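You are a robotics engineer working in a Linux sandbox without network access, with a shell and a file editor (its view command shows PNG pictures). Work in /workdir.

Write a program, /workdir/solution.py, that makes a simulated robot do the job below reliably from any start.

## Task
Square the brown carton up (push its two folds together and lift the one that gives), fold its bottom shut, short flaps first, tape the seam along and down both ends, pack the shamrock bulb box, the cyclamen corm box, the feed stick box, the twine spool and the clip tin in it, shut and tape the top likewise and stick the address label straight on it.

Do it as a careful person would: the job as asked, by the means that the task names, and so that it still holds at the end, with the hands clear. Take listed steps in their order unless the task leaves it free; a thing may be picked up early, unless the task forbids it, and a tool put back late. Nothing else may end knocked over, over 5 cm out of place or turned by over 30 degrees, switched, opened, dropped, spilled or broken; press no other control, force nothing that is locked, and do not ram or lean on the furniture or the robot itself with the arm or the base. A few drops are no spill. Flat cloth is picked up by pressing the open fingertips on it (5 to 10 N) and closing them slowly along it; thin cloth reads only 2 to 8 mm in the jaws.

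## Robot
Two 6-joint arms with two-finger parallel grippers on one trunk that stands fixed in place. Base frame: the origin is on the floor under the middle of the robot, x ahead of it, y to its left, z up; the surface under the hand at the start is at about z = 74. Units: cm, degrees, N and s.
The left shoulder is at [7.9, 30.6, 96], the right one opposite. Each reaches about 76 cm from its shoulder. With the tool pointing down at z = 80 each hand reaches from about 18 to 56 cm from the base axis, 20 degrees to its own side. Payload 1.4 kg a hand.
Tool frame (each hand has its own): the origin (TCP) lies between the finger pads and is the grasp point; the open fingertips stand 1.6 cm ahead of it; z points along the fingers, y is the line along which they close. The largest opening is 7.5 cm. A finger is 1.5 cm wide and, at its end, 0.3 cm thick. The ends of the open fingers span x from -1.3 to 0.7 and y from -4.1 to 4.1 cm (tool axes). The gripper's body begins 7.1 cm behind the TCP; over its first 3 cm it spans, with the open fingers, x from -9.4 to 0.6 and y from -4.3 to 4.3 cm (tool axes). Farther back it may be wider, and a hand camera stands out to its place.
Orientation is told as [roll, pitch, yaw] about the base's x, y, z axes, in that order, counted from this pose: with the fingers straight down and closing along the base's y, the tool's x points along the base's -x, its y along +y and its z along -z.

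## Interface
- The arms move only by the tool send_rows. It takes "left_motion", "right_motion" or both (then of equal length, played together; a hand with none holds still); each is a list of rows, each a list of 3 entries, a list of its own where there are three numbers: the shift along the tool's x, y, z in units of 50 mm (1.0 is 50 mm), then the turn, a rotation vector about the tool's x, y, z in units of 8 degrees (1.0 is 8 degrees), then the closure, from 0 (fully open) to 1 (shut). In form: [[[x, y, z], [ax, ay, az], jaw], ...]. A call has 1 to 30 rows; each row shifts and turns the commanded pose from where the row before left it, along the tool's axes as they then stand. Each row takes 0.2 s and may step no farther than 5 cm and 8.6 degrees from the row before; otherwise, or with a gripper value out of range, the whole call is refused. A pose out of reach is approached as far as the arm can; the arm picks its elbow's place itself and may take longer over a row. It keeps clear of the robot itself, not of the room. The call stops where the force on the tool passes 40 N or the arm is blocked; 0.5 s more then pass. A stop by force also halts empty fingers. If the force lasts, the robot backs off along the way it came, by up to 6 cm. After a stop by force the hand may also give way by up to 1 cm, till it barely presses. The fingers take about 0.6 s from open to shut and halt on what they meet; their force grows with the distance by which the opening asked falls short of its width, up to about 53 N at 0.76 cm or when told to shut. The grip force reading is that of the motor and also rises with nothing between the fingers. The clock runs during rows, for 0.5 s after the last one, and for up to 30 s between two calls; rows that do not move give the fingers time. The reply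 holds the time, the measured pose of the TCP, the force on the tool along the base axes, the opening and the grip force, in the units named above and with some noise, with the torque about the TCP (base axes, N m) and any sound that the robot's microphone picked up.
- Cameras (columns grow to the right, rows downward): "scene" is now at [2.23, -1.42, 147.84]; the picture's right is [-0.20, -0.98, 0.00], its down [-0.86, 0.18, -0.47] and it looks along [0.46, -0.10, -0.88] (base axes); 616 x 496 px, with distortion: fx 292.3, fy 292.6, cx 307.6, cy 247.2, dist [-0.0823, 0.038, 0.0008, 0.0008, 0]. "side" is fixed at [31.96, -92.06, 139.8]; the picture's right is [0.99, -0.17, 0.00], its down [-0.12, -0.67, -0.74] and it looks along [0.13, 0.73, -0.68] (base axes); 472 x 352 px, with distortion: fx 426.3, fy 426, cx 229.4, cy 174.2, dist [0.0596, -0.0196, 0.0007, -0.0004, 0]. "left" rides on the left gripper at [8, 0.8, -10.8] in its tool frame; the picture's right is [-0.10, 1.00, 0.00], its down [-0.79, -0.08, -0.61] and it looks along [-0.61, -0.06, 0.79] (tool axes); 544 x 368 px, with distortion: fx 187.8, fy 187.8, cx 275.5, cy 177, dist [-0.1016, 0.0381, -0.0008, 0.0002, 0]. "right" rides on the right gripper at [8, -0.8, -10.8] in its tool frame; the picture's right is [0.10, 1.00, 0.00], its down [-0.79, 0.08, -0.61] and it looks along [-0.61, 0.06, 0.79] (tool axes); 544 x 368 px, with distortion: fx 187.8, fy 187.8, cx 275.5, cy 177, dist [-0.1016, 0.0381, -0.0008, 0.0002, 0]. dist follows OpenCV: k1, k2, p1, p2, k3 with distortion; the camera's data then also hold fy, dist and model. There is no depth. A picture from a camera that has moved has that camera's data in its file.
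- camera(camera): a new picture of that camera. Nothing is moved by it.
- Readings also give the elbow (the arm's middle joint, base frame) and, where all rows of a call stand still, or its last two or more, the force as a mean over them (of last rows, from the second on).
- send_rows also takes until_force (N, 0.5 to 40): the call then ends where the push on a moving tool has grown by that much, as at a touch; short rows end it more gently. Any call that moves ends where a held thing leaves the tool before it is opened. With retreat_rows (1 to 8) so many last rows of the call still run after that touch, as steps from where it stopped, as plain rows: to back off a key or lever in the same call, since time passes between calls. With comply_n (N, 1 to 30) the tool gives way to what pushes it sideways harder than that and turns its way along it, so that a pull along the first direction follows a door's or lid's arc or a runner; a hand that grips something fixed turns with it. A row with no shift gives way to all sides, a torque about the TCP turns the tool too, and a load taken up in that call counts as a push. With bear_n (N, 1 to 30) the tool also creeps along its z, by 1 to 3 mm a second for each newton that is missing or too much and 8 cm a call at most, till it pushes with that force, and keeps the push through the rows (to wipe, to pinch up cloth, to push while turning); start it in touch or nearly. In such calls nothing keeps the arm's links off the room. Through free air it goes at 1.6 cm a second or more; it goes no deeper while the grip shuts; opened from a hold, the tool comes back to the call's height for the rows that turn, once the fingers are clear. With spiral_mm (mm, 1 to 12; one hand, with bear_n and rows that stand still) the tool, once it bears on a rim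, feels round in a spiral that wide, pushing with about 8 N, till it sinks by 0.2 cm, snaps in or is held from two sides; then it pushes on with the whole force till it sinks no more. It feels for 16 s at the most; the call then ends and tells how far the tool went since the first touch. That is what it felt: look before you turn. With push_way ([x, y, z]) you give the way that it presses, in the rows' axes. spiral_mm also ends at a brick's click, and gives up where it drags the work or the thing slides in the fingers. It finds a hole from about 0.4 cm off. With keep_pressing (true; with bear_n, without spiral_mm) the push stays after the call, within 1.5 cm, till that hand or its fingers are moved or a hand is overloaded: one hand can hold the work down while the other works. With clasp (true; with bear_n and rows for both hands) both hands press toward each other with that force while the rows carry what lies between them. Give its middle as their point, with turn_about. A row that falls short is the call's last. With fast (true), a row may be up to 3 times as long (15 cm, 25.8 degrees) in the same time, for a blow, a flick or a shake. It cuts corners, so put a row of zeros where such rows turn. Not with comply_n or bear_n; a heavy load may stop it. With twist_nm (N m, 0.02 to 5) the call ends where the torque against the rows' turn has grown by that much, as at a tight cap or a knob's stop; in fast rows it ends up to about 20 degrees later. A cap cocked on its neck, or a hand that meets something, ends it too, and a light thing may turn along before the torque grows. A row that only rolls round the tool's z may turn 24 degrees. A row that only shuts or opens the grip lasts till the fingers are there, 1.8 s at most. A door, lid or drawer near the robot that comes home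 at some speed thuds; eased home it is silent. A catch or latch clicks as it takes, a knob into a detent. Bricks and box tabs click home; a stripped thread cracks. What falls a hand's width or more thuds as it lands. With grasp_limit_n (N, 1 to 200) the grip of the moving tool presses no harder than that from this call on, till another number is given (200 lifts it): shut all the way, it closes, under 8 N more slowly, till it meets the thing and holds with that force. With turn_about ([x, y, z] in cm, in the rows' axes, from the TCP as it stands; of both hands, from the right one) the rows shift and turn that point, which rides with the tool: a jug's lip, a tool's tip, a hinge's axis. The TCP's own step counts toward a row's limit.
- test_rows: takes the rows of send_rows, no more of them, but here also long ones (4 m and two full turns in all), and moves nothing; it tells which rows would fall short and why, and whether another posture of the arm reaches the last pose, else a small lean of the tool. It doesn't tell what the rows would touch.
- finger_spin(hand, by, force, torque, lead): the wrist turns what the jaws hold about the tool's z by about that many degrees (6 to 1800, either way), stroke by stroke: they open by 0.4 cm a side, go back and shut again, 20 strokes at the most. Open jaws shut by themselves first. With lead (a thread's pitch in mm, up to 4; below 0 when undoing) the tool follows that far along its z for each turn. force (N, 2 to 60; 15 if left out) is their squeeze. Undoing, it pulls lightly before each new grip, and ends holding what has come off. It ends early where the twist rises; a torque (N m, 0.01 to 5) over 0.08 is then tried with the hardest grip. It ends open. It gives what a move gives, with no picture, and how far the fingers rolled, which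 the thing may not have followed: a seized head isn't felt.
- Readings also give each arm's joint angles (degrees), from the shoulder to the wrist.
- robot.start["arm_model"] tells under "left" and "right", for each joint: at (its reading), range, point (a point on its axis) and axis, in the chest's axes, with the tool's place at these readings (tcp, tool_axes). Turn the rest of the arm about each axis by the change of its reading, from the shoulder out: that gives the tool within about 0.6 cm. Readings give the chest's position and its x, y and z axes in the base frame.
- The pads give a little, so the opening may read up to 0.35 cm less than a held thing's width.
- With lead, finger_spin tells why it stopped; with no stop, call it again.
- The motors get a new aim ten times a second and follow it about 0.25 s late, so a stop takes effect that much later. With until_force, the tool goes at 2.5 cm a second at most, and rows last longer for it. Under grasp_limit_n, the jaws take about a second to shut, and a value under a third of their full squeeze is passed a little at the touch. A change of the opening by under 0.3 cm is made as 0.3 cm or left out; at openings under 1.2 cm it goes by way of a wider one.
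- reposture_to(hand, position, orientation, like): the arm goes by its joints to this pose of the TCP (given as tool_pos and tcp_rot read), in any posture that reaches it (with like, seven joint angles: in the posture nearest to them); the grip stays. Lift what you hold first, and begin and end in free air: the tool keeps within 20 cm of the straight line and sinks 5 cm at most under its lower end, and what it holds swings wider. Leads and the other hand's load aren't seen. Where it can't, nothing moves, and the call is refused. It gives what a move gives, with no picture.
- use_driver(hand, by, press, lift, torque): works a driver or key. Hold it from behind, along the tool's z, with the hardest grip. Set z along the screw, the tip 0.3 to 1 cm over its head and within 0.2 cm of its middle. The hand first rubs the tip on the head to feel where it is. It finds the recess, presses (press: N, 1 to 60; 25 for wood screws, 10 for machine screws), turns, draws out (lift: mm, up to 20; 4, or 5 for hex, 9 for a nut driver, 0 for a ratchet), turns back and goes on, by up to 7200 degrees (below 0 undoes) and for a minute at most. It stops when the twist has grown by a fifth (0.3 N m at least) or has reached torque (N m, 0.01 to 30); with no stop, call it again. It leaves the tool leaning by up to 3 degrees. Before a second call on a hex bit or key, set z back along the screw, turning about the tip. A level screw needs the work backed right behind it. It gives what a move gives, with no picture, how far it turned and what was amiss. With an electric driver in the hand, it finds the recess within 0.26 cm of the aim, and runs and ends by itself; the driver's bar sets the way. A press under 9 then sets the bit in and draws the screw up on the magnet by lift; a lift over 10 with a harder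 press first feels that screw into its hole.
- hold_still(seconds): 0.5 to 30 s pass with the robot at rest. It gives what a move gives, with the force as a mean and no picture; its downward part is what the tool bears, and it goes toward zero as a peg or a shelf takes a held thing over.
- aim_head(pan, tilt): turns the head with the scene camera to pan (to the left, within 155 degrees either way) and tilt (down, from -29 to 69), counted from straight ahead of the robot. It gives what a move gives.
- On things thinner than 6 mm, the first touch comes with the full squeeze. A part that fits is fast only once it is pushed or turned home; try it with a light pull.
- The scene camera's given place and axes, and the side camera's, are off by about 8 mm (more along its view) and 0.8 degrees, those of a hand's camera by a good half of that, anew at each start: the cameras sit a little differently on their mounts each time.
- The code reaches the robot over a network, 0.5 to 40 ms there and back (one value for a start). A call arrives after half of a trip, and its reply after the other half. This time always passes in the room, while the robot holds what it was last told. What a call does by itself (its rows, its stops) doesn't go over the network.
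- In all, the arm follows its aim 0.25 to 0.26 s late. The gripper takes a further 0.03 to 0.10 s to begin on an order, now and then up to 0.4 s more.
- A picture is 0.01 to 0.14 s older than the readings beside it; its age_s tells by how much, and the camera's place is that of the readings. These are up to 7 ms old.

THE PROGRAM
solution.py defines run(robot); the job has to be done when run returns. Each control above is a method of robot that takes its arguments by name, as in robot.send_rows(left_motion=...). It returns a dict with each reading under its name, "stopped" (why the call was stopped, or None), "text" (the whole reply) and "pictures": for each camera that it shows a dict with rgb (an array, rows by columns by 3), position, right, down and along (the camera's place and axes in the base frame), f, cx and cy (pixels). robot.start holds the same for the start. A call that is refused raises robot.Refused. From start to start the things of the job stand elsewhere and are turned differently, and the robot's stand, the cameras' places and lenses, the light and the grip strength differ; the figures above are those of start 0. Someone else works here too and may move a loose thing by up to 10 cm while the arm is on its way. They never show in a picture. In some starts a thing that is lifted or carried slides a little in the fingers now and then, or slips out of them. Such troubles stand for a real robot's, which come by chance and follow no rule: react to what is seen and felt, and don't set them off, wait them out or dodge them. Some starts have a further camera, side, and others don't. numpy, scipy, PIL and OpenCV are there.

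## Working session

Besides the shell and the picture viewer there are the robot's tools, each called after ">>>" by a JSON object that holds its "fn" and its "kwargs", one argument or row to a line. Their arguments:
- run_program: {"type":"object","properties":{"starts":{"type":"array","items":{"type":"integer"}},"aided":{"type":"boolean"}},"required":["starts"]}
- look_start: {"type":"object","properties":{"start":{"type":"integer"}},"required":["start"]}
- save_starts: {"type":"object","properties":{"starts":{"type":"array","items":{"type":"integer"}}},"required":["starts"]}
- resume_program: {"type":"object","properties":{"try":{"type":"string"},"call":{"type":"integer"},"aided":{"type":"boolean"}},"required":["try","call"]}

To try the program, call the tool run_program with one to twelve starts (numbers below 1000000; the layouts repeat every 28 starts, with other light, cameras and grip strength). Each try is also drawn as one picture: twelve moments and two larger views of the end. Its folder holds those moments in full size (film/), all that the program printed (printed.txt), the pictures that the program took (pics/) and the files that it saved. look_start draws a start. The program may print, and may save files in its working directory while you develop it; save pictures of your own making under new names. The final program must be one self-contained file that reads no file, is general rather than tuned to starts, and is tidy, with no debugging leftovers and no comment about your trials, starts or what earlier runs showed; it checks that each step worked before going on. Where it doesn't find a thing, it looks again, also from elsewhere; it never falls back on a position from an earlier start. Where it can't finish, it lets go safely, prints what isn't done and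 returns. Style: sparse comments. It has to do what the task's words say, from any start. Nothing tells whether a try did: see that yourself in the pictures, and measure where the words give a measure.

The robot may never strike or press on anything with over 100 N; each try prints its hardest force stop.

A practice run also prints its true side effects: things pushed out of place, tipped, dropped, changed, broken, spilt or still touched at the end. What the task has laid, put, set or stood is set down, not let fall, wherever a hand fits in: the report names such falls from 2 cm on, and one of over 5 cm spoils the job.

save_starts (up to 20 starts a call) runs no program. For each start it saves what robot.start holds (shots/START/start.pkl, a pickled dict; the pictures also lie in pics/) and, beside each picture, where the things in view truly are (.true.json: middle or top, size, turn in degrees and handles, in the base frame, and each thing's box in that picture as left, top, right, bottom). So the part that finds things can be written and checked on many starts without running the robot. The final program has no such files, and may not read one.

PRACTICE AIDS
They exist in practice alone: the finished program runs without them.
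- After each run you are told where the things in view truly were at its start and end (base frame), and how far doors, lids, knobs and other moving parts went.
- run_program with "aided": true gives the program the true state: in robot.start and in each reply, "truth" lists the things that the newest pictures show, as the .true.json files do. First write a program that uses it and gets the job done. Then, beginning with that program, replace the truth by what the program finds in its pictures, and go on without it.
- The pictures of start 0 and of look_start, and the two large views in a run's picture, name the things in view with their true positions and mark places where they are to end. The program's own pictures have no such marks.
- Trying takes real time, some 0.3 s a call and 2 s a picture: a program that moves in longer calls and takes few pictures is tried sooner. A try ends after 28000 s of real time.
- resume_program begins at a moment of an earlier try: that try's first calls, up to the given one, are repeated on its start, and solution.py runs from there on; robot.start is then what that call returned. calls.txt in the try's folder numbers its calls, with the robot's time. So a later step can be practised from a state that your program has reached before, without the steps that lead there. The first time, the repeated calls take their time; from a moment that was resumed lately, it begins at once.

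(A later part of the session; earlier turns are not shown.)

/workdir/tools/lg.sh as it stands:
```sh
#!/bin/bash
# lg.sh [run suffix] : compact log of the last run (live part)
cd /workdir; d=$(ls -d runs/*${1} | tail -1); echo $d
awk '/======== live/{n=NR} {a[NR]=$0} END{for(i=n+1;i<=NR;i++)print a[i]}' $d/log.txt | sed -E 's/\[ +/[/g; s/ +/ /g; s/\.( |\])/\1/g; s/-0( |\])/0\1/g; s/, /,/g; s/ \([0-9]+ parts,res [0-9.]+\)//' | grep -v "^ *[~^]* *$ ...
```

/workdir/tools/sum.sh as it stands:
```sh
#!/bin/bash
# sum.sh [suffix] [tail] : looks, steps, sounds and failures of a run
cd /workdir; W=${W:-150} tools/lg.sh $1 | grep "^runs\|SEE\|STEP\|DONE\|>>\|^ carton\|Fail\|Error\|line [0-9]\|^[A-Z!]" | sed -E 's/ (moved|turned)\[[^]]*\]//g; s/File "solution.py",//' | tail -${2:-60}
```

>>> {"fn": "run_program", "kwargs": {
  "starts": [0,1,2,3,6,7,8,9],
  "aided": true
}}

```text
start 0: the program ran to its end; ended at 1303 s after 511 calls; force stops 0; side effects: none; picture: runs/099_start0/film.png
truly, at the start (base frame, cm): brown carton middle [42.2, -27.3, 74.2], turned -89.0 degrees; shamrock bulb box middle [46.5, 17.8, 76.0], turned -52.0 degrees; brown carton inside top [37.8, -27.4, 82.8], turned -89.0 degrees; cyclamen corm box middle [48.0, -6.2, 76.0], turned 93.0 degrees; feed stick box middle [40.2, 1.1, 75.2], turned 100.0 degrees; twine spool middle [35.6, -8.7, 75.9], turned -150.0 degrees; clip tin middle [49.7, 4.9, 75.5], turned -59.0 degrees; address label middle [63.3, -5.1, 81.5], turned -101.0 degrees; brown carton left bottom flap middle [33.2, -24.0, 74.9], turned to 0.0 degrees (shut 90.0, open 0.0); brown carton front bottom flap middle [32.8, -27.5, 74.2], turned to 0.0 degrees (shut 90.0, open 0.0); brown carton left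 wall middle [42.1, -23.8, 74.9], turned to 2.0 degrees (shut 90.0, open 0.0); brown carton back bottom flap middle [33.1, -44.5, 75.2], turned to 0.0 degrees (shut 90.0, open 0.0); brown carton left top flap middle [51.1, -23.7, 74.9], turned to 0.0 degrees (shut 90.0, open 0.0); spider plantlet middle [49.9, 53.3, 79.8], turned 90.0 degrees; brown carton front top flap middle [51.6, -27.2, 74.2], turned to 0.0 degrees (shut 90.0, open 0.0); brown carton back wall middle [42.5, -44.3, 75.2], turned to 178.0 degrees (shut 90.0, open 0.0)
truly, at the end (base frame, cm): brown carton middle [48.6, -14.0, 79.2], turned -53.0 degrees; shamrock bulb box middle [47.3, -23.0, 76.7], turned -50.0 degrees; brown carton inside top [41.7, -19.2, 74.8], turned -53.0 degrees; cyclamen corm box middle [39.8, -13.5, 76.7], turned -55.0 degrees; feed stick box middle [42.8, -26.4, 75.9], turned 127.0 degrees; twine spool middle [34.6, -17.3, 76.6], turned 22.0 degrees; clip tin middle [39.0, -20.7, 77.1], turned -19.0 degrees; address label middle [40.0, -21.3, 84.6], turned -121.0 degrees; spider plantlet middle [49.9, 53.3, 79.8], turned 90.0 degrees; brown carton back wall middle [34.8, -24.5, 79.2], turned to 90.2 degrees (shut 90.0, open 0.0); brown carton back top flap middle [38.3, -21.9, 84.3], turned to 90.2 degrees (shut 90.0, open 0.0); brown carton right top flap middle [46.5, -25.5, 83.9], turned to 89.9 degrees (shut 90.0, open 0.0); spider plantlet middle [56.9, 53.3, 79.8], turned 90.0 degrees; blue vial middle [51.5, 64.0, 78.1], turned 90.0 degrees; brown carton right wall middle [49.1, -29.0, 79.2], turned to 89.8 degrees (shut 90.0, open 0.0); brown carton back bottom flap middle [38.3, -21.9, 74.2], turned to 90.0 degrees (shut 90.0, open 0.0)
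truly, parts that move: brown carton left bottom flap turns from 90 (shut) to 0 (open) degrees: 0 at the start, 0 to 129.8 on the way, 89.7 at the end; brown carton front bottom flap turns from 90 (shut) to 0 (open) degrees: 0 at the start, -0.6 to 90.3 on the way, 90 at the end; brown carton left wall turns from 90 (shut) to 0 (open) degrees: 2 at the start, 2 to 112.2 on the way, 89.8 at the end; brown carton back bottom flap turns from 90 (shut) to 0 (open) degrees: 0 at the start, 0 to 90.3 on the way, 90 at the end; brown carton left top flap turns from 90 (shut) to 0 (open) degrees: 0 at the start, -0.1 to 126.1 on the way, 89.9 at the end; brown carton front top flap turns from 90 (shut) to 0 (open) degrees: 0 at the start, -1.2 to 90.3 on the way, 89.9 at the end; brown carton back wall turns from 90 (shut) to 0 (open) degrees: 178 at the start, 45 to 178 on the way, 90.2 at the end; brown carton right bottom flap turns from 90 (shut) to 0 (open) degrees: -0 at the start, -0 to 132.9 on the way, 89.7 at the end

start 1: the program ran to its end; ended at 1475 s after 563 calls; force stops 0; side effects: none; picture: runs/099_start1/film.png
truly, at the start (base frame, cm): shamrock bulb box middle [29.9, 14.8, 76.0], turned 151.0 degrees; brown carton inside top [42.0, -8.8, 82.8], turned -107.0 degrees; cyclamen corm box middle [41.7, 11.7, 76.0], turned -35.0 degrees; feed stick box middle [41.4, 38.5, 75.2], turned 9.0 degrees; twine spool middle [73.2, 20.1, 75.9], turned -72.0 degrees; clip tin middle [42.0, 26.0, 75.5], turned -90.0 degrees; address label middle [54.6, 17.4, 81.5], turned -67.0 degrees; brown carton front bottom flap middle [37.3, -7.3, 74.2], turned to 0.0 degrees (shut 90.0, open 0.0); brown carton left bottom flap middle [38.7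, -4.1, 74.9], turned to 0.0 degrees (shut 90.0, open 0.0); brown carton back bottom flap middle [32.2, -23.5, 75.2], turned to 0.0 degrees (shut 90.0, open 0.0); brown carton left wall middle [47.3, -6.8, 74.9], turned to 2.0 degrees (shut 90.0, open 0.0); brown carton right bottom flap middle [31.5, -27.0, 74.5], turned to -0.0 degrees (shut 90.0, open 0.0); brown carton back wall middle [41.1, -26.3, 75.2], turned to 178.0 degrees (shut 90.0, open 0.0); brown carton right wall middle [40.1, -29.7, 74.5], turned to 2.0 degrees (shut 90.0, open 0.0); label feeder middle [57.0, 18.4, 77.7], turned -67.0 degrees; brown carton left top flap middle [55.9, -9.4, 74.9], turned to 0.0 degrees (shut 90.0, open 0.0)
truly, at the end (base frame, cm): shamrock bulb box middle [42.8, -26.9, 77.1], turned 141.0 degrees; brown carton inside top [41.1, -19.5, 74.8], turned -50.0 degrees; cyclamen corm box middle [47.1, -22.5, 76.7], turned -47.0 degrees; feed stick box middle [39.1, -13.2, 75.9], turned 135.0 degrees; twine spool middle [38.6, -21.3, 76.2], turned -83.0 degrees; address label middle [38.1, -22.5, 84.5], turned -140.0 degrees; brown carton back wall middle [34.4, -25.1, 79.2], turned to 90.3 degrees (shut 90.0, open 0.0); brown carton back top flap middle [37.8, -22.4, 84.3], turned to 90.2 degrees (shut 90.0, open 0.0); brown carton right top flap middle [46.1, -25.6, 83.9], turned to 89.9 degrees (shut 90.0, open 0.0); red tape gun middle [52.8, -47.7, 76.9], turned -4.0 degrees; brown carton right wall middle [48.9, -29.0, 79.2], turned to 89.7 degrees (shut 90.0, open 0.0); brown carton back bottom flap middle [37.8, -22.4, 74.2], turned to 90.0 degrees (shut 90.0, open 0.0)
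truly, parts that move: brown carton front bottom flap turns from 90 (shut) to 0 (open) degrees: 0 at the start, 0 to 90.3 on the way, 90 at the end; brown carton left bottom flap turns from 90 (shut) to 0 (open) degrees: 0 at the start, 0 to 130.6 on the way, 89.7 at the end; brown carton back bottom flap turns from 90 (shut) to 0 (open) degrees: 0 at the start, 0 to 90.3 on the way, 90 at the end; brown carton left wall turns from 90 (shut) to 0 (open) degrees: 2 at the start, 2 to 112.8 on the way, 89.7 at the end; brown carton right bottom flap turns from 90 (shut) to 0 (open) degrees: -0 at the start, -0 to 130.4 on the way, 89.7 at the end; brown carton back wall turns from 90 (shut) to 0 (open) degrees: 178 at the start, 45 to 178 on the way, 90.3 at the end; brown carton right wall turns from 90 (shut) to 0 (open) degrees: 2 at the start, 2 to 135 on the way, 89.7 at the end; brown carton left top flap turns from 90 (shut) to 0 (open) degrees: 0 at the start, 0 to 125.2 on the way, 89.9 at the end

start 2: the program ran to its end; ended at 600 s after 243 calls; force stops 0; side effects: sp twine on the floor; parcel back bottom is still touched; picture: runs/099_start2/film.png
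truly, at the start (base frame, cm): shamrock bulb box middle [59.7, 20.5, 76.0], turned 99.0 degrees; brown carton inside top [47.6, -21.7, 82.8], turned -97.0 degrees; cyclamen corm box middle [48.9, 2.1, 76.0], turned -167.0 degrees; feed stick box middle [55.7, 10.1, 75.2], turned -175.0 degrees; twine spool middle [55.4, -5.6, 75.9], turned -93.0 degrees; clip tin middle [71.7, 20.4, 75.5], turned -76.0 degrees; address label middle [67.8, -2.4, 81.5], turned -113.0 degrees; brown carton left bottom flap middle [43.5, -17.7, 74.9], turned to 0.0 degrees (shut 90.0, open 0.0); brown carton front bottom flap middle [42.7, -21.2, 74.2], turned to 0.0 degrees (shut 90.0, open 0.0); brown carton left wall middle [52.5, -18.8, 74.9], turned to 2.0 degrees (shut 90.0, open 0.0); brown carton back bottom flap middle [40.8, -38.0, 75.2], turned to 0.0 degrees (shut 90.0, open 0.0); brown carton right bottom flap middle [40.8, -41.6, 74.5], turned to -0.0 degrees (shut 90.0, open 0.0); brown carton left top flap middle [61.4, -19.8, 74.9], turned to 0.0 degrees (shut 90.0, open 0.0); brown carton back wall middle [50.1, -39.1, 75.2], turned to 178.0 degrees (shut 90.0, open 0.0); brown carton front top flap middle [61.4, -23.3, 74.2], turned to 0.0 degrees (shut 90.0, open 0.0); spider plantlet middle [54.9, 58.3, 79.8], turned 90.0 degrees
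truly, at the end (base frame, cm): brown carton middle [34.6, 30.8, 93.1], turned 26.0 degrees; shamrock bulb box middle [59.7, 20.5, 76.0], turned 99.0 degrees; cyclamen corm box middle [42.4, 24.3, 76.0], turned 83.0 degrees; feed stick box middle [55.7, 10.1, 75.2], turned -175.0 degrees; twine spool middle [19.1, 19.1, 2.4], turned -115.0 degrees; clip tin middle [71.7, 20.4, 75.5], turned -76.0 degrees; address label middle [67.8, -2.4, 81.5], turned -113.0 degrees; brown carton back bottom flap middle [26.5, 46.8, 96.5], turned to 20.9 degrees (shut 90.0, open 0.0); brown carton front bottom flap middle [31.6, 35.8, 99.3], turned to 52.0 degrees (shut 90.0, open 0.0); brown carton left bottom flap middle [23.1, 36.2, 94.2], turned to 87.2 degrees (shut 90.0, open 0.0); brown carton right bottom flap middle [37.2, 42.9, 95.5], turned to 87.7 degrees (shut 90.0, open 0.0); brown carton back wall middle [27.8, 45.7, 87.4], turned to 89.8 degrees (shut 90.0, open 0.0); brown carton left wall middle [20.2, 33.0, 89.2], turned to 90.2 degrees (shut 90.0, open 0.0); brown carton right wall middle [42.1, 43.5, 91.3], turned to 90.2 degrees (shut 90.0, open 0.0); brown carton back top flap middle [29.9, 43.2, 78.6], turned to 1.5 degrees (shut 90.0, open 0.0); brown carton left top flap middle [22.9, 31.0, 80.9], turned to 10.4 degrees (shut 90.0, open 0.0)
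truly, parts that move: brown carton left bottom flap turns from 90 (shut) to 0 (open) degrees: 0 at the start, 0 to 133.5 on the way, 87.2 at the end; brown carton front bottom flap turns from 90 (shut) to 0 (open) degrees: 0 at the start, -0.3 to 90.3 on the way, 52 at the end; brown carton left wall turns from 90 (shut) to 0 (open) degrees: 2 at the start, 2 to 113.3 on the way, 90.2 at the end; brown carton back bottom flap turns from 90 (shut) to 0 (open) degrees: 0 at the start, 0 to 90.3 on the way, 20.9 at the end; brown carton right bottom flap turns from 90 (shut) to 0 (open) degrees: -0 at the start, -0 to 131.5 on the way, 87.7 at the end; brown carton left top flap turns from 90 (shut) to 0 (open) degrees: 0 at the start, 0 to 10.4 on the way, 10.4 at the end; brown carton back wall turns from 90 (shut) to 0 (open) degrees: 178 at the start, 45 to 178 on the way, 89.8 at the end; brown carton front top flap turns from 90 (shut) to 0 (open) degrees: 0 at the start, 0 to 0.5 on the way, 0.5 at the end

start 3: the program ran to its end; ended at 352 s after 149 calls; force stops 0; side effects: none; picture: runs/099_start3/film.png
truly, at the start (base frame, cm): shamrock bulb box middle [60.2, 28.1, 76.0], turned 102.0 degrees; brown carton inside top [47.2, -16.4, 82.8], turned -88.0 degrees; cyclamen corm box middle [46.9, 2.3, 76.0], turned 136.0 degrees; feed stick box middle [53.0, 13.9, 75.2], turned 5.0 degrees; twine spool middle [51.3, 21.6, 75.9], turned -7.0 degrees; clip tin middle [69.1, 16.1, 75.5], turned -35.0 degrees; address label middle [64.7, 3.5, 81.5], turned -85.0 degrees; brown carton left bottom flap middle [42.6, -13.1, 74.9], turned to 0.0 degrees (shut 90.0, open 0.0); brown carton front bottom flap middle [42.3, -16.6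, 74.2], turned to 0.0 degrees (shut 90.0, open 0.0); brown carton left wall middle [51.6, -12.7, 74.9], turned to 2.0 degrees (shut 90.0, open 0.0); brown carton back bottom flap middle [43.0, -33.6, 75.2], turned to 0.0 degrees (shut 90.0, open 0.0); brown carton right bottom flap middle [43.5, -37.1, 74.5], turned to -0.0 degrees (shut 90.0, open 0.0); brown carton back wall middle [52.4, -33.2, 75.2], turned to 178.0 degrees (shut 90.0, open 0.0); brown carton left top flap middle [60.6, -12.4, 74.9], turned to 0.0 degrees (shut 90.0, open 0.0); brown carton front top flap middle [61.1, -15.9, 74.2], turned to 0.0 degrees (shut 90.0, open 0.0); spider plantlet middle [54.8, 63.3, 79.8], turned 90.0 degrees
truly, at the end (base frame, cm): brown carton middle [36.3, -18.5, 87.6], turned -82.0 degrees; shamrock bulb box middle [60.2, 28.1, 76.0], turned 102.0 degrees; brown carton inside top [44.8, -17.3, 92.1], turned -82.0 degrees; cyclamen corm box middle [40.7, 8.1, 76.0], turned -161.0 degrees; feed stick box middle [53.0, 13.9, 75.2], turned 5.0 degrees; twine spool middle [51.3, 21.6, 75.9], turned -7.0 degrees; clip tin middle [69.1, 16.1, 75.5], turned -35.0 degrees; address label middle [64.7, 3.5, 81.5], turned -85.0 degrees; red tape gun middle [60.0, -55.6, 76.9], turned 20.0 degrees; brown carton right wall middle [46.5, -29.4, 87.6], turned to 89.9 degrees (shut 90.0, open 0.0); brown carton right top flap middle [46.5, -29.4, 78.7], turned to -0.0 degrees (shut 90.0, open 0.0); brown carton right bottom flap middle [45.9, -25.2, 92.7], turned to 85.5 degrees (shut 90.0, open 0.0); spider plantlet middle [54.8, 63.3, 79.8], turned 90.0 degrees; brown carton back wall middle [53.5, -16.2, 87.6], turned to 90.1 degrees (shut 90.0, open 0.0); brown carton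 back top flap middle [53.4, -16.2, 78.3], turned to 0.4 degrees (shut 90.0, open 0.0); brown carton back bottom flap middle [53.6, -16.2, 97.0], turned to -1.4 degrees (shut 90.0, open 0.0)
truly, parts that move: brown carton left bottom flap turns from 90 (shut) to 0 (open) degrees: 0 at the start, 0 to 128.3 on the way, 85.7 at the end; brown carton front bottom flap turns from 90 (shut) to 0 (open) degrees: 0 at the start, -1.5 to 41.4 on the way, 33.4 at the end; brown carton left wall turns from 90 (shut) to 0 (open) degrees: 2 at the start, 2 to 110.2 on the way, 89.9 at the end; brown carton back bottom flap turns from 90 (shut) to 0 (open) degrees: 0 at the start, -1.5 to 0 on the way, -1.4 at the end; brown carton right bottom flap turns from 90 (shut) to 0 (open) degrees: -0 at the start, -0 to 129.2 on the way, 85.5 at the end; brown carton back wall turns from 90 (shut) to 0 (open) degrees: 178 at the start, 45 to 178 on the way, 90.1 at the end; brown carton left top flap turns from 90 (shut) to 0 (open) degrees: 0 at the start, 0 to 3 on the way, 1.3 at the end; brown carton front top flap turns from 90 (shut) to 0 (open) degrees: 0 at the start, 0 to 0.2 on the way, 0.2 at the end

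start 6: the program ran to its end; ended at 148 s after 62 calls; force stops 0; side effects: parcel back is still touched; picture: runs/099_start6/film.png
truly, at the start (base frame, cm): brown carton middle [35.5, -26.9, 74.2], turned -71.0 degrees; shamrock bulb box middle [31.5, 3.8, 76.0], turned 163.0 degrees; brown carton inside top [31.2, -28.4, 82.8], turned -71.0 degrees; cyclamen corm box middle [41.5, -6.5, 76.0], turned -94.0 degrees; feed stick box middle [43.1, 2.5, 75.2], turned 167.0 degrees; twine spool middle [41.1, 12.5, 75.9], turned -65.0 degrees; clip tin middle [63.1, 8.6, 75.5], turned 84.0 degrees; address label middle [57.8, -2.8, 81.5], turned -85.0 degrees; spider plantlet middle [44.9, 53.3, 79.8], turned 90.0 degrees; brown carton left bottom flap middle [25.8, -26.5, 74.9], turned to 0.0 degrees (shut 90.0, open 0.0); brown carton left wall middle [34.3, -23.6, 74.9], turned to 2.0 degrees (shut 90.0, open 0.0); brown carton front bottom flap middle [26.6, -30.0, 74.2], turned to 0.0 degrees (shut 90.0, open 0.0); brown carton left top flap middle [42.8, -20.7, 74.9], turned to 0.0 degrees (shut 90.0, open 0.0); spider plantlet middle [51.9, 53.3, 79.8], turned 90.0 degrees; brown carton front top flap middle [44.3, -23.9, 74.2], turned to 0.0 degrees (shut 90.0, open 0.0); brown carton back bottom flap middle [32.1, -46.1, 75.2], turned to 0.0 degrees (shut 90.0, open 0.0)
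truly, at the end (base frame, cm): brown carton middle [35.5, -26.9, 74.2], turned -71.0 degrees; shamrock bulb box middle [31.5, 3.8, 76.0], turned 163.0 degrees; brown carton inside top [31.2, -28.4, 82.8], turned -71.0 degrees; cyclamen corm box middle [28.8, 16.2, 76.0], turned -101.0 degrees; feed stick box middle [43.1, 2.5, 75.2], turned 167.0 degrees; twine spool middle [41.1, 12.5, 75.9], turned -65.0 degrees; clip tin middle [63.1, 8.6, 75.5], turned 84.0 degrees; address label middle [57.8, -2.8, 81.5], turned -85.0 degrees; brown carton back wall middle [41.0, -43.0, 75.2], turned to 178.0 degrees (shut 90.0, open 0.0); brown carton back bottom flap middle [32.1, -46.0, 75.2], turned to 0.0 degrees (shut 90.0, open 0.0); brown carton back top flap middle [49.9, -39.9, 75.2], turned to 0.0 degrees (shut 90.0, open 0.0); brown carton front bottom flap middle [26.6, -30.0, 74.2], turned to 0.0 degrees (shut 90.0, open 0.0); brown carton left wall middle [34.3, -23.6, 74.9], turned to 2.0 degrees (shut 90.0, open 0.0); brown carton front top flap middle [44.3, -23.9, 74.2], turned to 0.0 degrees (shut 90.0, open 0.0); brown carton left bottom flap middle [25.8, -26.5, 74.9], turned to 0.0 degrees (shut 90.0, open 0.0); brown carton left top flap middle [42.8, -20.7, 74.9], turned to 0.0 degrees (shut 90.0, open 0.0)
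truly, parts that move: brown carton left bottom flap turns from 90 (shut) to 0 (open) degrees: 0 at the start, 0 to 0 on the way, 0 at the end; brown carton left wall turns from 90 (shut) to 0 (open) degrees: 2 at the start, 2 to 2 on the way, 2 at the end; brown carton front bottom flap turns from 90 (shut) to 0 (open) degrees: 0 at the start, 0 to 0 on the way, 0 at the end; brown carton left top flap turns from 90 (shut) to 0 (open) degrees: 0 at the start, 0 to 0 on the way, 0 at the end; brown carton front top flap turns from 90 (shut) to 0 (open) degrees: 0 at the start, 0 to 0 on the way, 0 at the end; brown carton back bottom flap turns from 90 (shut) to 0 (open) degrees: 0 at the start, 0 to 0 on the way, 0 at the end; brown carton back wall turns from 90 (shut) to 0 (open) degrees: 178 at the start, 178 to 178 on the way, 178 at the end; brown carton back top flap turns from 90 (shut) to 0 (open) degrees: 0 at the start, 0 to 0 on the way, 0 at the end

start 7: the program ran to its end; ended at 572 s after 228 calls; force stops 0; side effects: parcel left top is still touched; parcel back bottom is still touched; picture: runs/099_start7/film.png
truly, at the start (base frame, cm): shamrock bulb box middle [40.9, 22.1, 76.0], turned 21.0 degrees; brown carton inside top [50.0, -16.5, 82.8], turned -90.0 degrees; cyclamen corm box middle [51.5, 3.5, 76.0], turned -94.0 degrees; feed stick box middle [41.7, 5.8, 75.2], turned -128.0 degrees; twine spool middle [51.0, 23.6, 75.9], turned 97.0 degrees; clip tin middle [63.5, 24.3, 75.5], turned 62.0 degrees; address label middle [64.0, 4.0, 81.5], turned -90.0 degrees; brown carton left bottom flap middle [45.5, -13.0, 74.9], turned to 0.0 degrees (shut 90.0, open 0.0); brown carton front bottom flap middle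 [45.1, -16.5, 74.2], turned to 0.0 degrees (shut 90.0, open 0.0); brown carton left wall middle [54.5, -13.0, 74.9], turned to 2.0 degrees (shut 90.0, open 0.0); spider plantlet middle [54.8, 63.3, 79.8], turned 90.0 degrees; brown carton back bottom flap middle [45.1, -33.5, 75.2], turned to 0.0 degrees (shut 90.0, open 0.0); brown carton right bottom flap middle [45.5, -37.0, 74.5], turned to -0.0 degrees (shut 90.0, open 0.0); spider plantlet middle [61.8, 63.3, 79.8], turned 90.0 degrees
truly, at the end (base frame, cm): brown carton middle [33.8, 29.9, 101.2], turned 23.0 degrees; shamrock bulb box middle [39.6, 36.4, 75.8], turned -1.0 degrees; cyclamen corm box middle [55.6, 23.7, 76.0], turned 124.0 degrees; feed stick box middle [43.1, 31.0, 75.2], turned -180.0 degrees; twine spool middle [53.5, 29.7, 75.9], turned 119.0 degrees; clip tin middle [63.5, 24.3, 75.5], turned 62.0 degrees; address label middle [64.0, 4.0, 81.5], turned -90.0 degrees; brown carton back bottom flap middle [26.1, 44.5, 97.1], turned to 38.7 degrees (shut 90.0, open 0.0); brown carton front bottom flap middle [31.6, 37.6, 104.5], turned to 47.8 degrees (shut 90.0, open 0.0); brown carton left bottom flap middle [22.3, 35.6, 101.1], turned to 86.8 degrees (shut 90.0, open 0.0); brown carton right bottom flap middle [36.2, 41.3, 96.4], turned to 87.5 degrees (shut 90.0, open 0.0); brown carton back wall middle [25.5, 39.8, 89.6], turned to 89.7 degrees (shut 90.0, open 0.0); brown carton left wall middle [18.9, 30.4, 99.0], turned to 90.3 degrees (shut 90.0, open 0.0); brown carton back top flap middle [26.3, 32.9, 83.3], turned to 2.2 degrees (shut 90.0, open 0.0); brown carton left top flap middle [19.7, 23.8, 92.9], turned to 1.6 degrees (shut 90.0, open 0.0); brown carton front top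 flap middle [34.5, 23.1, 94.8], turned to 1.3 degrees (shut 90.0, open 0.0)
truly, parts that move: brown carton left bottom flap turns from 90 (shut) to 0 (open) degrees: 0 at the start, 0 to 132 on the way, 86.8 at the end; brown carton front bottom flap turns from 90 (shut) to 0 (open) degrees: 0 at the start, -0.5 to 90.3 on the way, 47.8 at the end; brown carton left wall turns from 90 (shut) to 0 (open) degrees: 2 at the start, 2 to 135 on the way, 90.3 at the end; brown carton back bottom flap turns from 90 (shut) to 0 (open) degrees: 0 at the start, -78.2 to 90.3 on the way, 38.7 at the end; brown carton right bottom flap turns from 90 (shut) to 0 (open) degrees: -0 at the start, -0 to 129.8 on the way, 87.5 at the end; brown carton back wall turns from 90 (shut) to 0 (open) degrees: 178 at the start, 45 to 178 on the way, 89.7 at the end; brown carton back top flap turns from 90 (shut) to 0 (open) degrees: 0 at the start, -13.9 to 2.2 on the way, 2.2 at the end; brown carton left top flap turns from 90 (shut) to 0 (open) degrees: 0 at the start, 0 to 6.9 on the way, 1.6 at the end

start 8: the program ran to its end; ended at 118 s after 54 calls; force stops 0; side effects: none; picture: runs/099_start8/film.png
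truly, at the start (base frame, cm): brown carton middle [48.2, -15.7, 74.2], turned -67.0 degrees; shamrock bulb box middle [43.4, 31.4, 76.0], turned -11.0 degrees; brown carton inside top [44.1, -17.4, 82.8], turned -67.0 degrees; cyclamen corm box middle [36.6, 17.3, 76.0], turned 165.0 degrees; feed stick box middle [36.3, 4.7, 75.2], turned 81.0 degrees; twine spool middle [50.9, 8.7, 75.9], turned 70.0 degrees; clip tin middle [54.4, 25.6, 75.5], turned -22.0 degrees; address label middle [60.2, 8.6, 81.5], turned -95.0 degrees; brown carton left bottom flap middle [38.6, -15.9, 74.9], turned to 0.0 degrees (shut 90.0, open 0.0); brown carton front bottom flap middle [39.6, -19.3, 74.2], turned to 0.0 degrees (shut 90.0, open 0.0); brown carton left wall middle [46.8, -12.4, 74.9], turned to 2.0 degrees (shut 90.0, open 0.0); brown carton back bottom flap middle [46.2, -35.0, 75.2], turned to 0.0 degrees (shut 90.0, open 0.0); spider plantlet middle [49.8, 68.3, 79.8], turned 90.0 degrees; brown carton left top flap middle [55.1, -8.9, 74.9], turned to 0.0 degrees (shut 90.0, open 0.0); brown carton front top flap middle [56.8, -12.0, 74.2], turned to 0.0 degrees (shut 90.0, open 0.0); brown carton right bottom flap middle [47.9, -38.1, 74.5], turned to -0.0 degrees (shut 90.0, open 0.0)
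truly, at the end (base frame, cm): brown carton middle [48.2, -15.7, 74.2], turned -67.0 degrees; shamrock bulb box middle [43.4, 31.4, 76.0], turned -11.0 degrees; brown carton inside top [44.1, -17.4, 82.8], turned -67.0 degrees; cyclamen corm box middle [36.6, 17.3, 76.0], turned 165.0 degrees; feed stick box middle [36.3, 4.7, 75.2], turned 81.0 degrees; twine spool middle [50.9, 8.7, 75.9], turned 70.0 degrees; clip tin middle [54.4, 25.6, 75.5], turned -22.0 degrees; address label middle [60.2, 8.6, 81.5], turned -95.0 degrees; brown carton left bottom flap middle [38.6, -15.9, 74.9], turned to 0.0 degrees (shut 90.0, open 0.0); brown carton left wall middle [46.8, -12.4, 74.9], turned to 2.0 degrees (shut 90.0, open 0.0); brown carton front bottom flap middle [39.6, -19.3, 74.2], turned to 0.0 degrees (shut 90.0, open 0.0); brown carton left top flap middle [55.1, -8.9, 74.9], turned to 0.0 degrees (shut 90.0, open 0.0); label feeder middle [62.7, 8.4, 77.7], turned -95.0 degrees; red tape gun middle [51.4, -51.1, 76.9], turned -10.0 degrees; brown carton back bottom flap middle [46.2, -35.0, 75.2], turned to 0.0 degrees (shut 90.0, open 0.0); brown carton right bottom flap middle [47.9, -38.1, 74.5], turned to -0.0 degrees (shut 90.0, open 0.0)
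truly, parts that move: brown carton left bottom flap turns from 90 (shut) to 0 (open) degrees: 0 at the start, 0 to 0 on the way, 0 at the end; brown carton front bottom flap turns from 90 (shut) to 0 (open) degrees: 0 at the start, 0 to 0 on the way, 0 at the end; brown carton left wall turns from 90 (shut) to 0 (open) degrees: 2 at the start, 2 to 2 on the way, 2 at the end; brown carton back bottom flap turns from 90 (shut) to 0 (open) degrees: 0 at the start, 0 to 0 on the way, 0 at the end; brown carton left top flap turns from 90 (shut) to 0 (open) degrees: 0 at the start, 0 to 0 on the way, 0 at the end; brown carton front top flap turns from 90 (shut) to 0 (open) degrees: 0 at the start, 0 to 0 on the way, 0 at the end; brown carton right bottom flap turns from 90 (shut) to 0 (open) degrees: -0 at the start, -0 to -0 on the way, -0 at the end; brown carton back wall turns from 90 (shut) to 0 (open) degrees: 178 at the start, 178 to 178 on the way, 178 at the end

start 9: the program ran to its end; ended at 341 s after 185 calls; force stops 0; side effects: none; picture: runs/099_start9/film.png
truly, at the start (base frame, cm): brown carton middle [37.0, -19.0, 74.2], turned -73.0 degrees; shamrock bulb box middle [37.9, 1.1, 76.0], turned 152.0 degrees; brown carton inside top [32.7, -20.3, 82.8], turned -73.0 degrees; cyclamen corm box middle [30.2, 27.9, 76.0], turned -170.0 degrees; feed stick box middle [41.3, 13.0, 75.2], turned 34.0 degrees; twine spool middle [52.2, 25.0, 75.9], turned -69.0 degrees; clip tin middle [62.5, 21.8, 75.5], turned 86.0 degrees; address label middle [53.4, 9.4, 81.5], turned -98.0 degrees; brown carton left wall middle [36.0, -15.7, 74.9], turned to 2.0 degrees (shut 90.0, open 0.0); brown carton left bottom flap middle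 [27.4, -18.2, 74.9], turned to 0.0 degrees (shut 90.0, open 0.0); brown carton front bottom flap middle [28.0, -21.7, 74.2], turned to 0.0 degrees (shut 90.0, open 0.0); brown carton left top flap middle [44.6, -13.1, 74.9], turned to 0.0 degrees (shut 90.0, open 0.0); brown carton front top flap middle [46.0, -16.4, 74.2], turned to 0.0 degrees (shut 90.0, open 0.0); brown carton back wall middle [41.8, -35.3, 75.2], turned to 178.0 degrees (shut 90.0, open 0.0); brown carton back bottom flap middle [32.8, -38.0, 75.2], turned to 0.0 degrees (shut 90.0, open 0.0); brown carton back top flap middle [50.8, -32.7, 75.2], turned to 0.0 degrees (shut 90.0, open 0.0)
truly, at the end (base frame, cm): brown carton middle [37.3, -11.0, 74.2], turned -81.0 degrees; shamrock bulb box middle [28.5, 11.2, 76.0], turned 100.0 degrees; brown carton inside top [32.9, -11.7, 82.8], turned -81.0 degrees; cyclamen corm box middle [30.2, 27.9, 76.0], turned -170.0 degrees; feed stick box middle [41.3, 13.0, 75.2], turned 34.0 degrees; twine spool middle [52.2, 25.0, 75.9], turned -69.0 degrees; clip tin middle [62.5, 21.8, 75.5], turned 86.0 degrees; address label middle [53.4, 9.4, 81.5], turned -98.0 degrees; brown carton left wall middle [36.7, -7.5, 74.9], turned to 2.0 degrees (shut 90.0, open 0.0); brown carton left bottom flap middle [27.9, -8.9, 74.9], turned to 0.0 degrees (shut 90.0, open 0.0); red tape gun middle [50.4, -54.9, 76.9], turned 8.0 degrees; brown carton right wall middle [40.6, -31.2, 74.5], turned to 2.0 degrees (shut 90.0, open 0.0); brown carton front bottom flap middle [28.0, -12.5, 74.2], turned to 0.0 degrees (shut 90.0, open 0.0); brown carton right bottom flap middle [31.7, -32.6, 74.5], turned to -0.0 degrees (shut 90.0, open 0.0); brown carton left top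 flap middle [45.6, -6.1, 74.9], turned to 0.0 degrees (shut 90.0, open 0.0); brown carton back wall middle [40.0, -27.7, 75.2], turned to 178.0 degrees (shut 90.0, open 0.0)
truly, parts that move: brown carton left wall turns from 90 (shut) to 0 (open) degrees: 2 at the start, 2 to 2 on the way, 2 at the end; brown carton left bottom flap turns from 90 (shut) to 0 (open) degrees: 0 at the start, 0 to 0 on the way, 0 at the end; brown carton front bottom flap turns from 90 (shut) to 0 (open) degrees: 0 at the start, 0 to 0 on the way, 0 at the end; brown carton left top flap turns from 90 (shut) to 0 (open) degrees: 0 at the start, 0 to 0 on the way, 0 at the end; brown carton front top flap turns from 90 (shut) to 0 (open) degrees: 0 at the start, 0 to 0 on the way, 0 at the end; brown carton back wall turns from 90 (shut) to 0 (open) degrees: 178 at the start, 178 to 178 on the way, 178 at the end; brown carton back bottom flap turns from 90 (shut) to 0 (open) degrees: 0 at the start, 0 to 0 on the way, 0 at the end; brown carton back top flap turns from 90 (shut) to 0 (open) degrees: 0 at the start, 0 to 0 on the way, 0 at the end
```

```bash
cd /workdir; for s in 2 3 6 7 8 9; do W=190 tools/sum.sh 099_start$s 400 | grep -v "^ carton" | tail -9 | grep -v "line [0-9]*,in \(run\|_w\|must\)"; done
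```

```text
 >> #241 heard: thud
Traceback (most recent call last):
<run_path>.Failed: the carton does not stand as it should
Traceback (most recent call last):
<run_path>.Failed: the right arm does not reach [75 -54 86]
 >> #62 right hand out of reach,approached as far as the arm can: row 1 (row 1: the arm would meet the robot's body; short by 3.1 cm and 6.0 degrees)
Traceback (most recent call last):
<run_path>.Failed: a move was cut short: out of reach
#222 SEE gun by right: [51.8 -60.2 -100.1]
Traceback (most recent call last):
<run_path>.Failed: the carton does not stand as it should
#54 SEE feeder by left: NOT FOUND TRUE [60.2,8.6,81.5] y-95.0 t0
Traceback (most recent call last):
<run_path>.Failed: the label was not found
#169 SEE see_tube<square carton [38.5 -21.4 74.6] way -78.7 shear 3 fits 0.66/0.00 0.65/0.00
#173 SEE square<open_up carton [38.5 -21.4 74.6] way -78.7 shear 3 fits 0.65/0.00
#184 SEE see_tube<square carton [38.3 -19.2 74.6] way -81.7 shear 3 fits 0.63/0.00 0.62/0.00
Traceback (most recent call last):
<run_path>.Failed: the carton does not open
```

```bash
cd /workdir && W=200 tools/lg.sh 099_start2 | awk '/STEP 4/{f=1} f' | grep -v " go<" | sed -n '14,62p'
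```

```text
#187 SEE take_flap<hold_shut carton [43.1 -18.3 87.7] way -45.0 shear 90 fits 0.61/0.02
 carton [43 -17.7 87.6] moved[-0.2 0.6 -0.1] turned[0 0 -1] shear 89 flaps [[32,84,0,87],[0,0,0,0]]
#188 444s take_flap<hold_shut | l p[41.7 -4.3 99.9] e[0 0.2 0.1] a0 F[-1 2 0] o5.16
#189 445s take_flap<hold_shut | l p[41.8 -4.3 99.9] e[0.1 0.2 0.1] a0 F[-1 1 0] o0.27
#190 450s hold_shut<tape_seam | l p[36.8 -9.4 94.8] e[-0.1 -0.1 0.4] a2 F[1 2 4] o0.27
#192 458s hold_shut<tape_seam | r p[48.3 -19.9 96 ] e[0.5 0.2 0.1] a1 F[-2 0 3] o0.0
#193 459s leave_flap<hold_shut | l p[36.9 -9.2 94.5] e[0 0.1 0.1] a0 F[-1 0 1] o1.26
#194 461s leave_flap<hold_shut | l p[32 -5.9 94.5] e[0.1 0 -0.2] a0 F[2 -2 -2] o1.26
#195 464s hold_shut<tape_seam | r p[48.2 -20 94.5] e[0.6 0.1 0.1] a1 F[2 1 18] o0.0
#196 SEE hold_shut<tape_seam carton [43 -18.9 87.7] way -45.3 shear 90 fits 0.61/0.00
 carton [42.9 -18.5 87.6] moved[-0.1 0.3 -0.1] turned[0 0 0] shear 92 flaps [[28,90,90,90],[0,0,0,0]]
 >> #198 left hand out of reach,approached as far as the arm can: row 17 (row 17: the arm would meet the other arm; short by 0.4 cm and 1.0 degrees)
 >> #199 left hand out of reach,approached as far as the arm can: row 1 (row 1: the arm would meet the other arm; short by 2.4 cm and 6.0 degrees)
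 >> #200 left hand out of reach,approached as far as the arm can: row 1 (row 1: the arm would meet the other arm; short by 1.5 cm and 5.0 degrees)
 >> #201 left hand out of reach,approached as far as the arm can: row 1 (row 1: the arm would meet the other arm; short by 2.0 cm and 7.0 degrees)
 >> #202 left hand out of reach,approached as far as the arm can: row 1 (row 1: the arm would meet the other arm; short by 1.6 cm and 6.0 degrees)
#202 476s play<play | l p[36.1 -11.5 106.4] e[2.6 3.2 2.1] a18 F[0 1 0] o7.5
#202 476s play<play | l p[36.1 -11.5 106.4] e[2.6 3.2 2.1] a18 F[0 1 0] o7.5
#202 476s play<play | l p[36.1 -11.5 106.4] e[2.6 3.2 2.1] a18 F[0 1 0] o7.5
#202 476s play<go | l p[36.1 -11.5 106.4] e[2.6 3.2 2.1] a18 F[0 1 0] o7.5
#204 486s hold_shut<tape_seam | l p[37.2 -10.5 94.5] e[0.9 1.3 0.3] a3 F[0 2 14] o7.47
#205 489s hold_shut<tape_seam | r p[49.6 -22.8 100.5] e[-0.9 0.2 -0.9] a6 F[7 1 3] o0.0
#206 490s hold_shut<tape_seam | l p[36.2 -10.6 94.4] e[-0.4 1.4 0 ] a3 F[-4 4 17] o7.47
#207 SEE hold_shut<tape_seam carton [43.2 -18.8 87.7] way -46.5 shear 90 fits 0.47/0.00
 carton [42 -18.3 88.1] moved[-1.2 0.5 0.4] turned[-1 -4 1] shear 92 flaps [[90,90,90,90],[0,0,0,0]]
#209 SEE gun by right: [49.6 -66.3 -99.5]
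#210 497s take_gun<tape_seam | r p[49.4 -59.5 76.9] e[0.4 0.2 0.3] a0 F[3 -2 -1] o5.64
#211 498s take_gun<tape_seam | r p[49.2 -59.6 76.8] e[0.2 0.1 0.2] a0 F[0 0 1] o2.19
#212 499s take_gun<tape_seam | r p[48.9 -59.5 81 ] e[-0.2 0.2 -0.6] a1 F[2 0 -5] o2.19
#214 505s tape<tape_seam | r p[58.3 -33.9 106.9] e[0.3 0 -0.4] a1 F[1 -2 -2] o2.19 | l p[36.1 -10.6 94.4] e[-0.5 1.4 0 ] a3 F[-2 3 18] o7.47
#215 508s tape<tape_seam | r p[57.7 -33.1 111.5] e[-0.2 0.8 0.6] a2 F[4 -4 -4] o2.19 | l p[36.3 -10.7 94.5] e[-0.3 1.3 0 ] a3 F[-5 6 18] o7.47
#216 513s tape<tape_seam | r p[55 -30.4 114.6] e[0.9 -0.6 0.3] a3 F[4 -2 -3] o2.19 | l p[35.9 -10.4 94.4] e[-0.7 1.6 -0.1] a4 F[-2 2 19] o7.47
 >> #217 heard: rip
#217 518s tape<tape_seam | r p[50 -26.1 113.5] e[2.8 -3.7 -1.3] a12 F[6 -5 -3] o2.19 | l p[35.1 -9.9 94.3] e[-1.5 2.1 -0.2] a6 F[-4 2 19] o7.47
#218 521s let_go<tape | l p[35.3 -10.2 98 ] e[-0.2 0.7 -0.5] a2 F[-4 3 -2] o7.5
 >> #219 heard: snap
#220 528s hold_aside<tape | l p[41.5 -2.9 85.7] e[-0.7 4 -8.2] a17 F[5 -3 0] o0.24
#222 539s tape<tape_seam | r p[27.1 -2 110.7] e[0.4 -1.1 -0.5] a4 F[0 -1 1] o2.19
#223 543s tape<tape_seam | r p[23.6 2.8 108.4] e[0.6 -0.2 2.6] a3 F[0 0 2] o2.19
#224 548s tape<tape_seam | r p[22.7 3.5 108.3] e[0.6 -0.4 2.6] a3 F[-2 1 5] o2.19
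#225 552s tape<tape_seam | r p[21.9 4.4 108.2] e[0.6 -0.3 2.4] a3 F[0 0 2] o2.19
#226 554s tape<tape_seam | r p[24.3 2 108.1] e[0.4 0 2.4] a4 F[0 2 2] o2.19
#227 557s tape<tape_seam | r p[25.9 -2.1 102.5] e[2 -4.1 1.1] a20 F[0 2 2] o2.19 | l p[39.5 -1.5 84.5] e[-2.8 5.3 -9.4] a22 F[1 -2 -4] o0.24
#228 561s tape<tape_seam | r p[31.9 -6.8 111.3] e[2.7 -3.2 4.8] a16 F[0 -1 6] o2.19 | l p[39.4 -1.4 84.3] e[-2.8 5.4 -9.7] a22 F[0 0 -5] o0.24
#229 566s tape<tape_seam | r p[25.9 0 116.8] e[0.2 0 0.1] a1 F[0 -1 -6] o2.19 | l p[40.3 -2 84 ] e[-2 4.8 -9.9] a19 F[0 1 -1] o0.24
#230 569s let_go<tape | l p[41.3 -5.4 96.6] e[0.2 0.4 -1.4] a3 F[1 -1 -2] o0.24
#233 582s lay_gun<tape_seam | r p[49.8 -61.3 79.3] e[0.8 -1.3 2.7] a5 F[-4 2 0] o2.19
#234 583s lay_gun<tape_seam | r p[49.3 -60.9 77.6] e[0.3 -0.9 1 ] a4 F[-6 4 1] o2.19
#235 584s lay_gun<tape_seam | r p[49.5 -60.3 77 ] e[0.5 -0.3 0.4] a1 F[-3 1 1] o5.58
```

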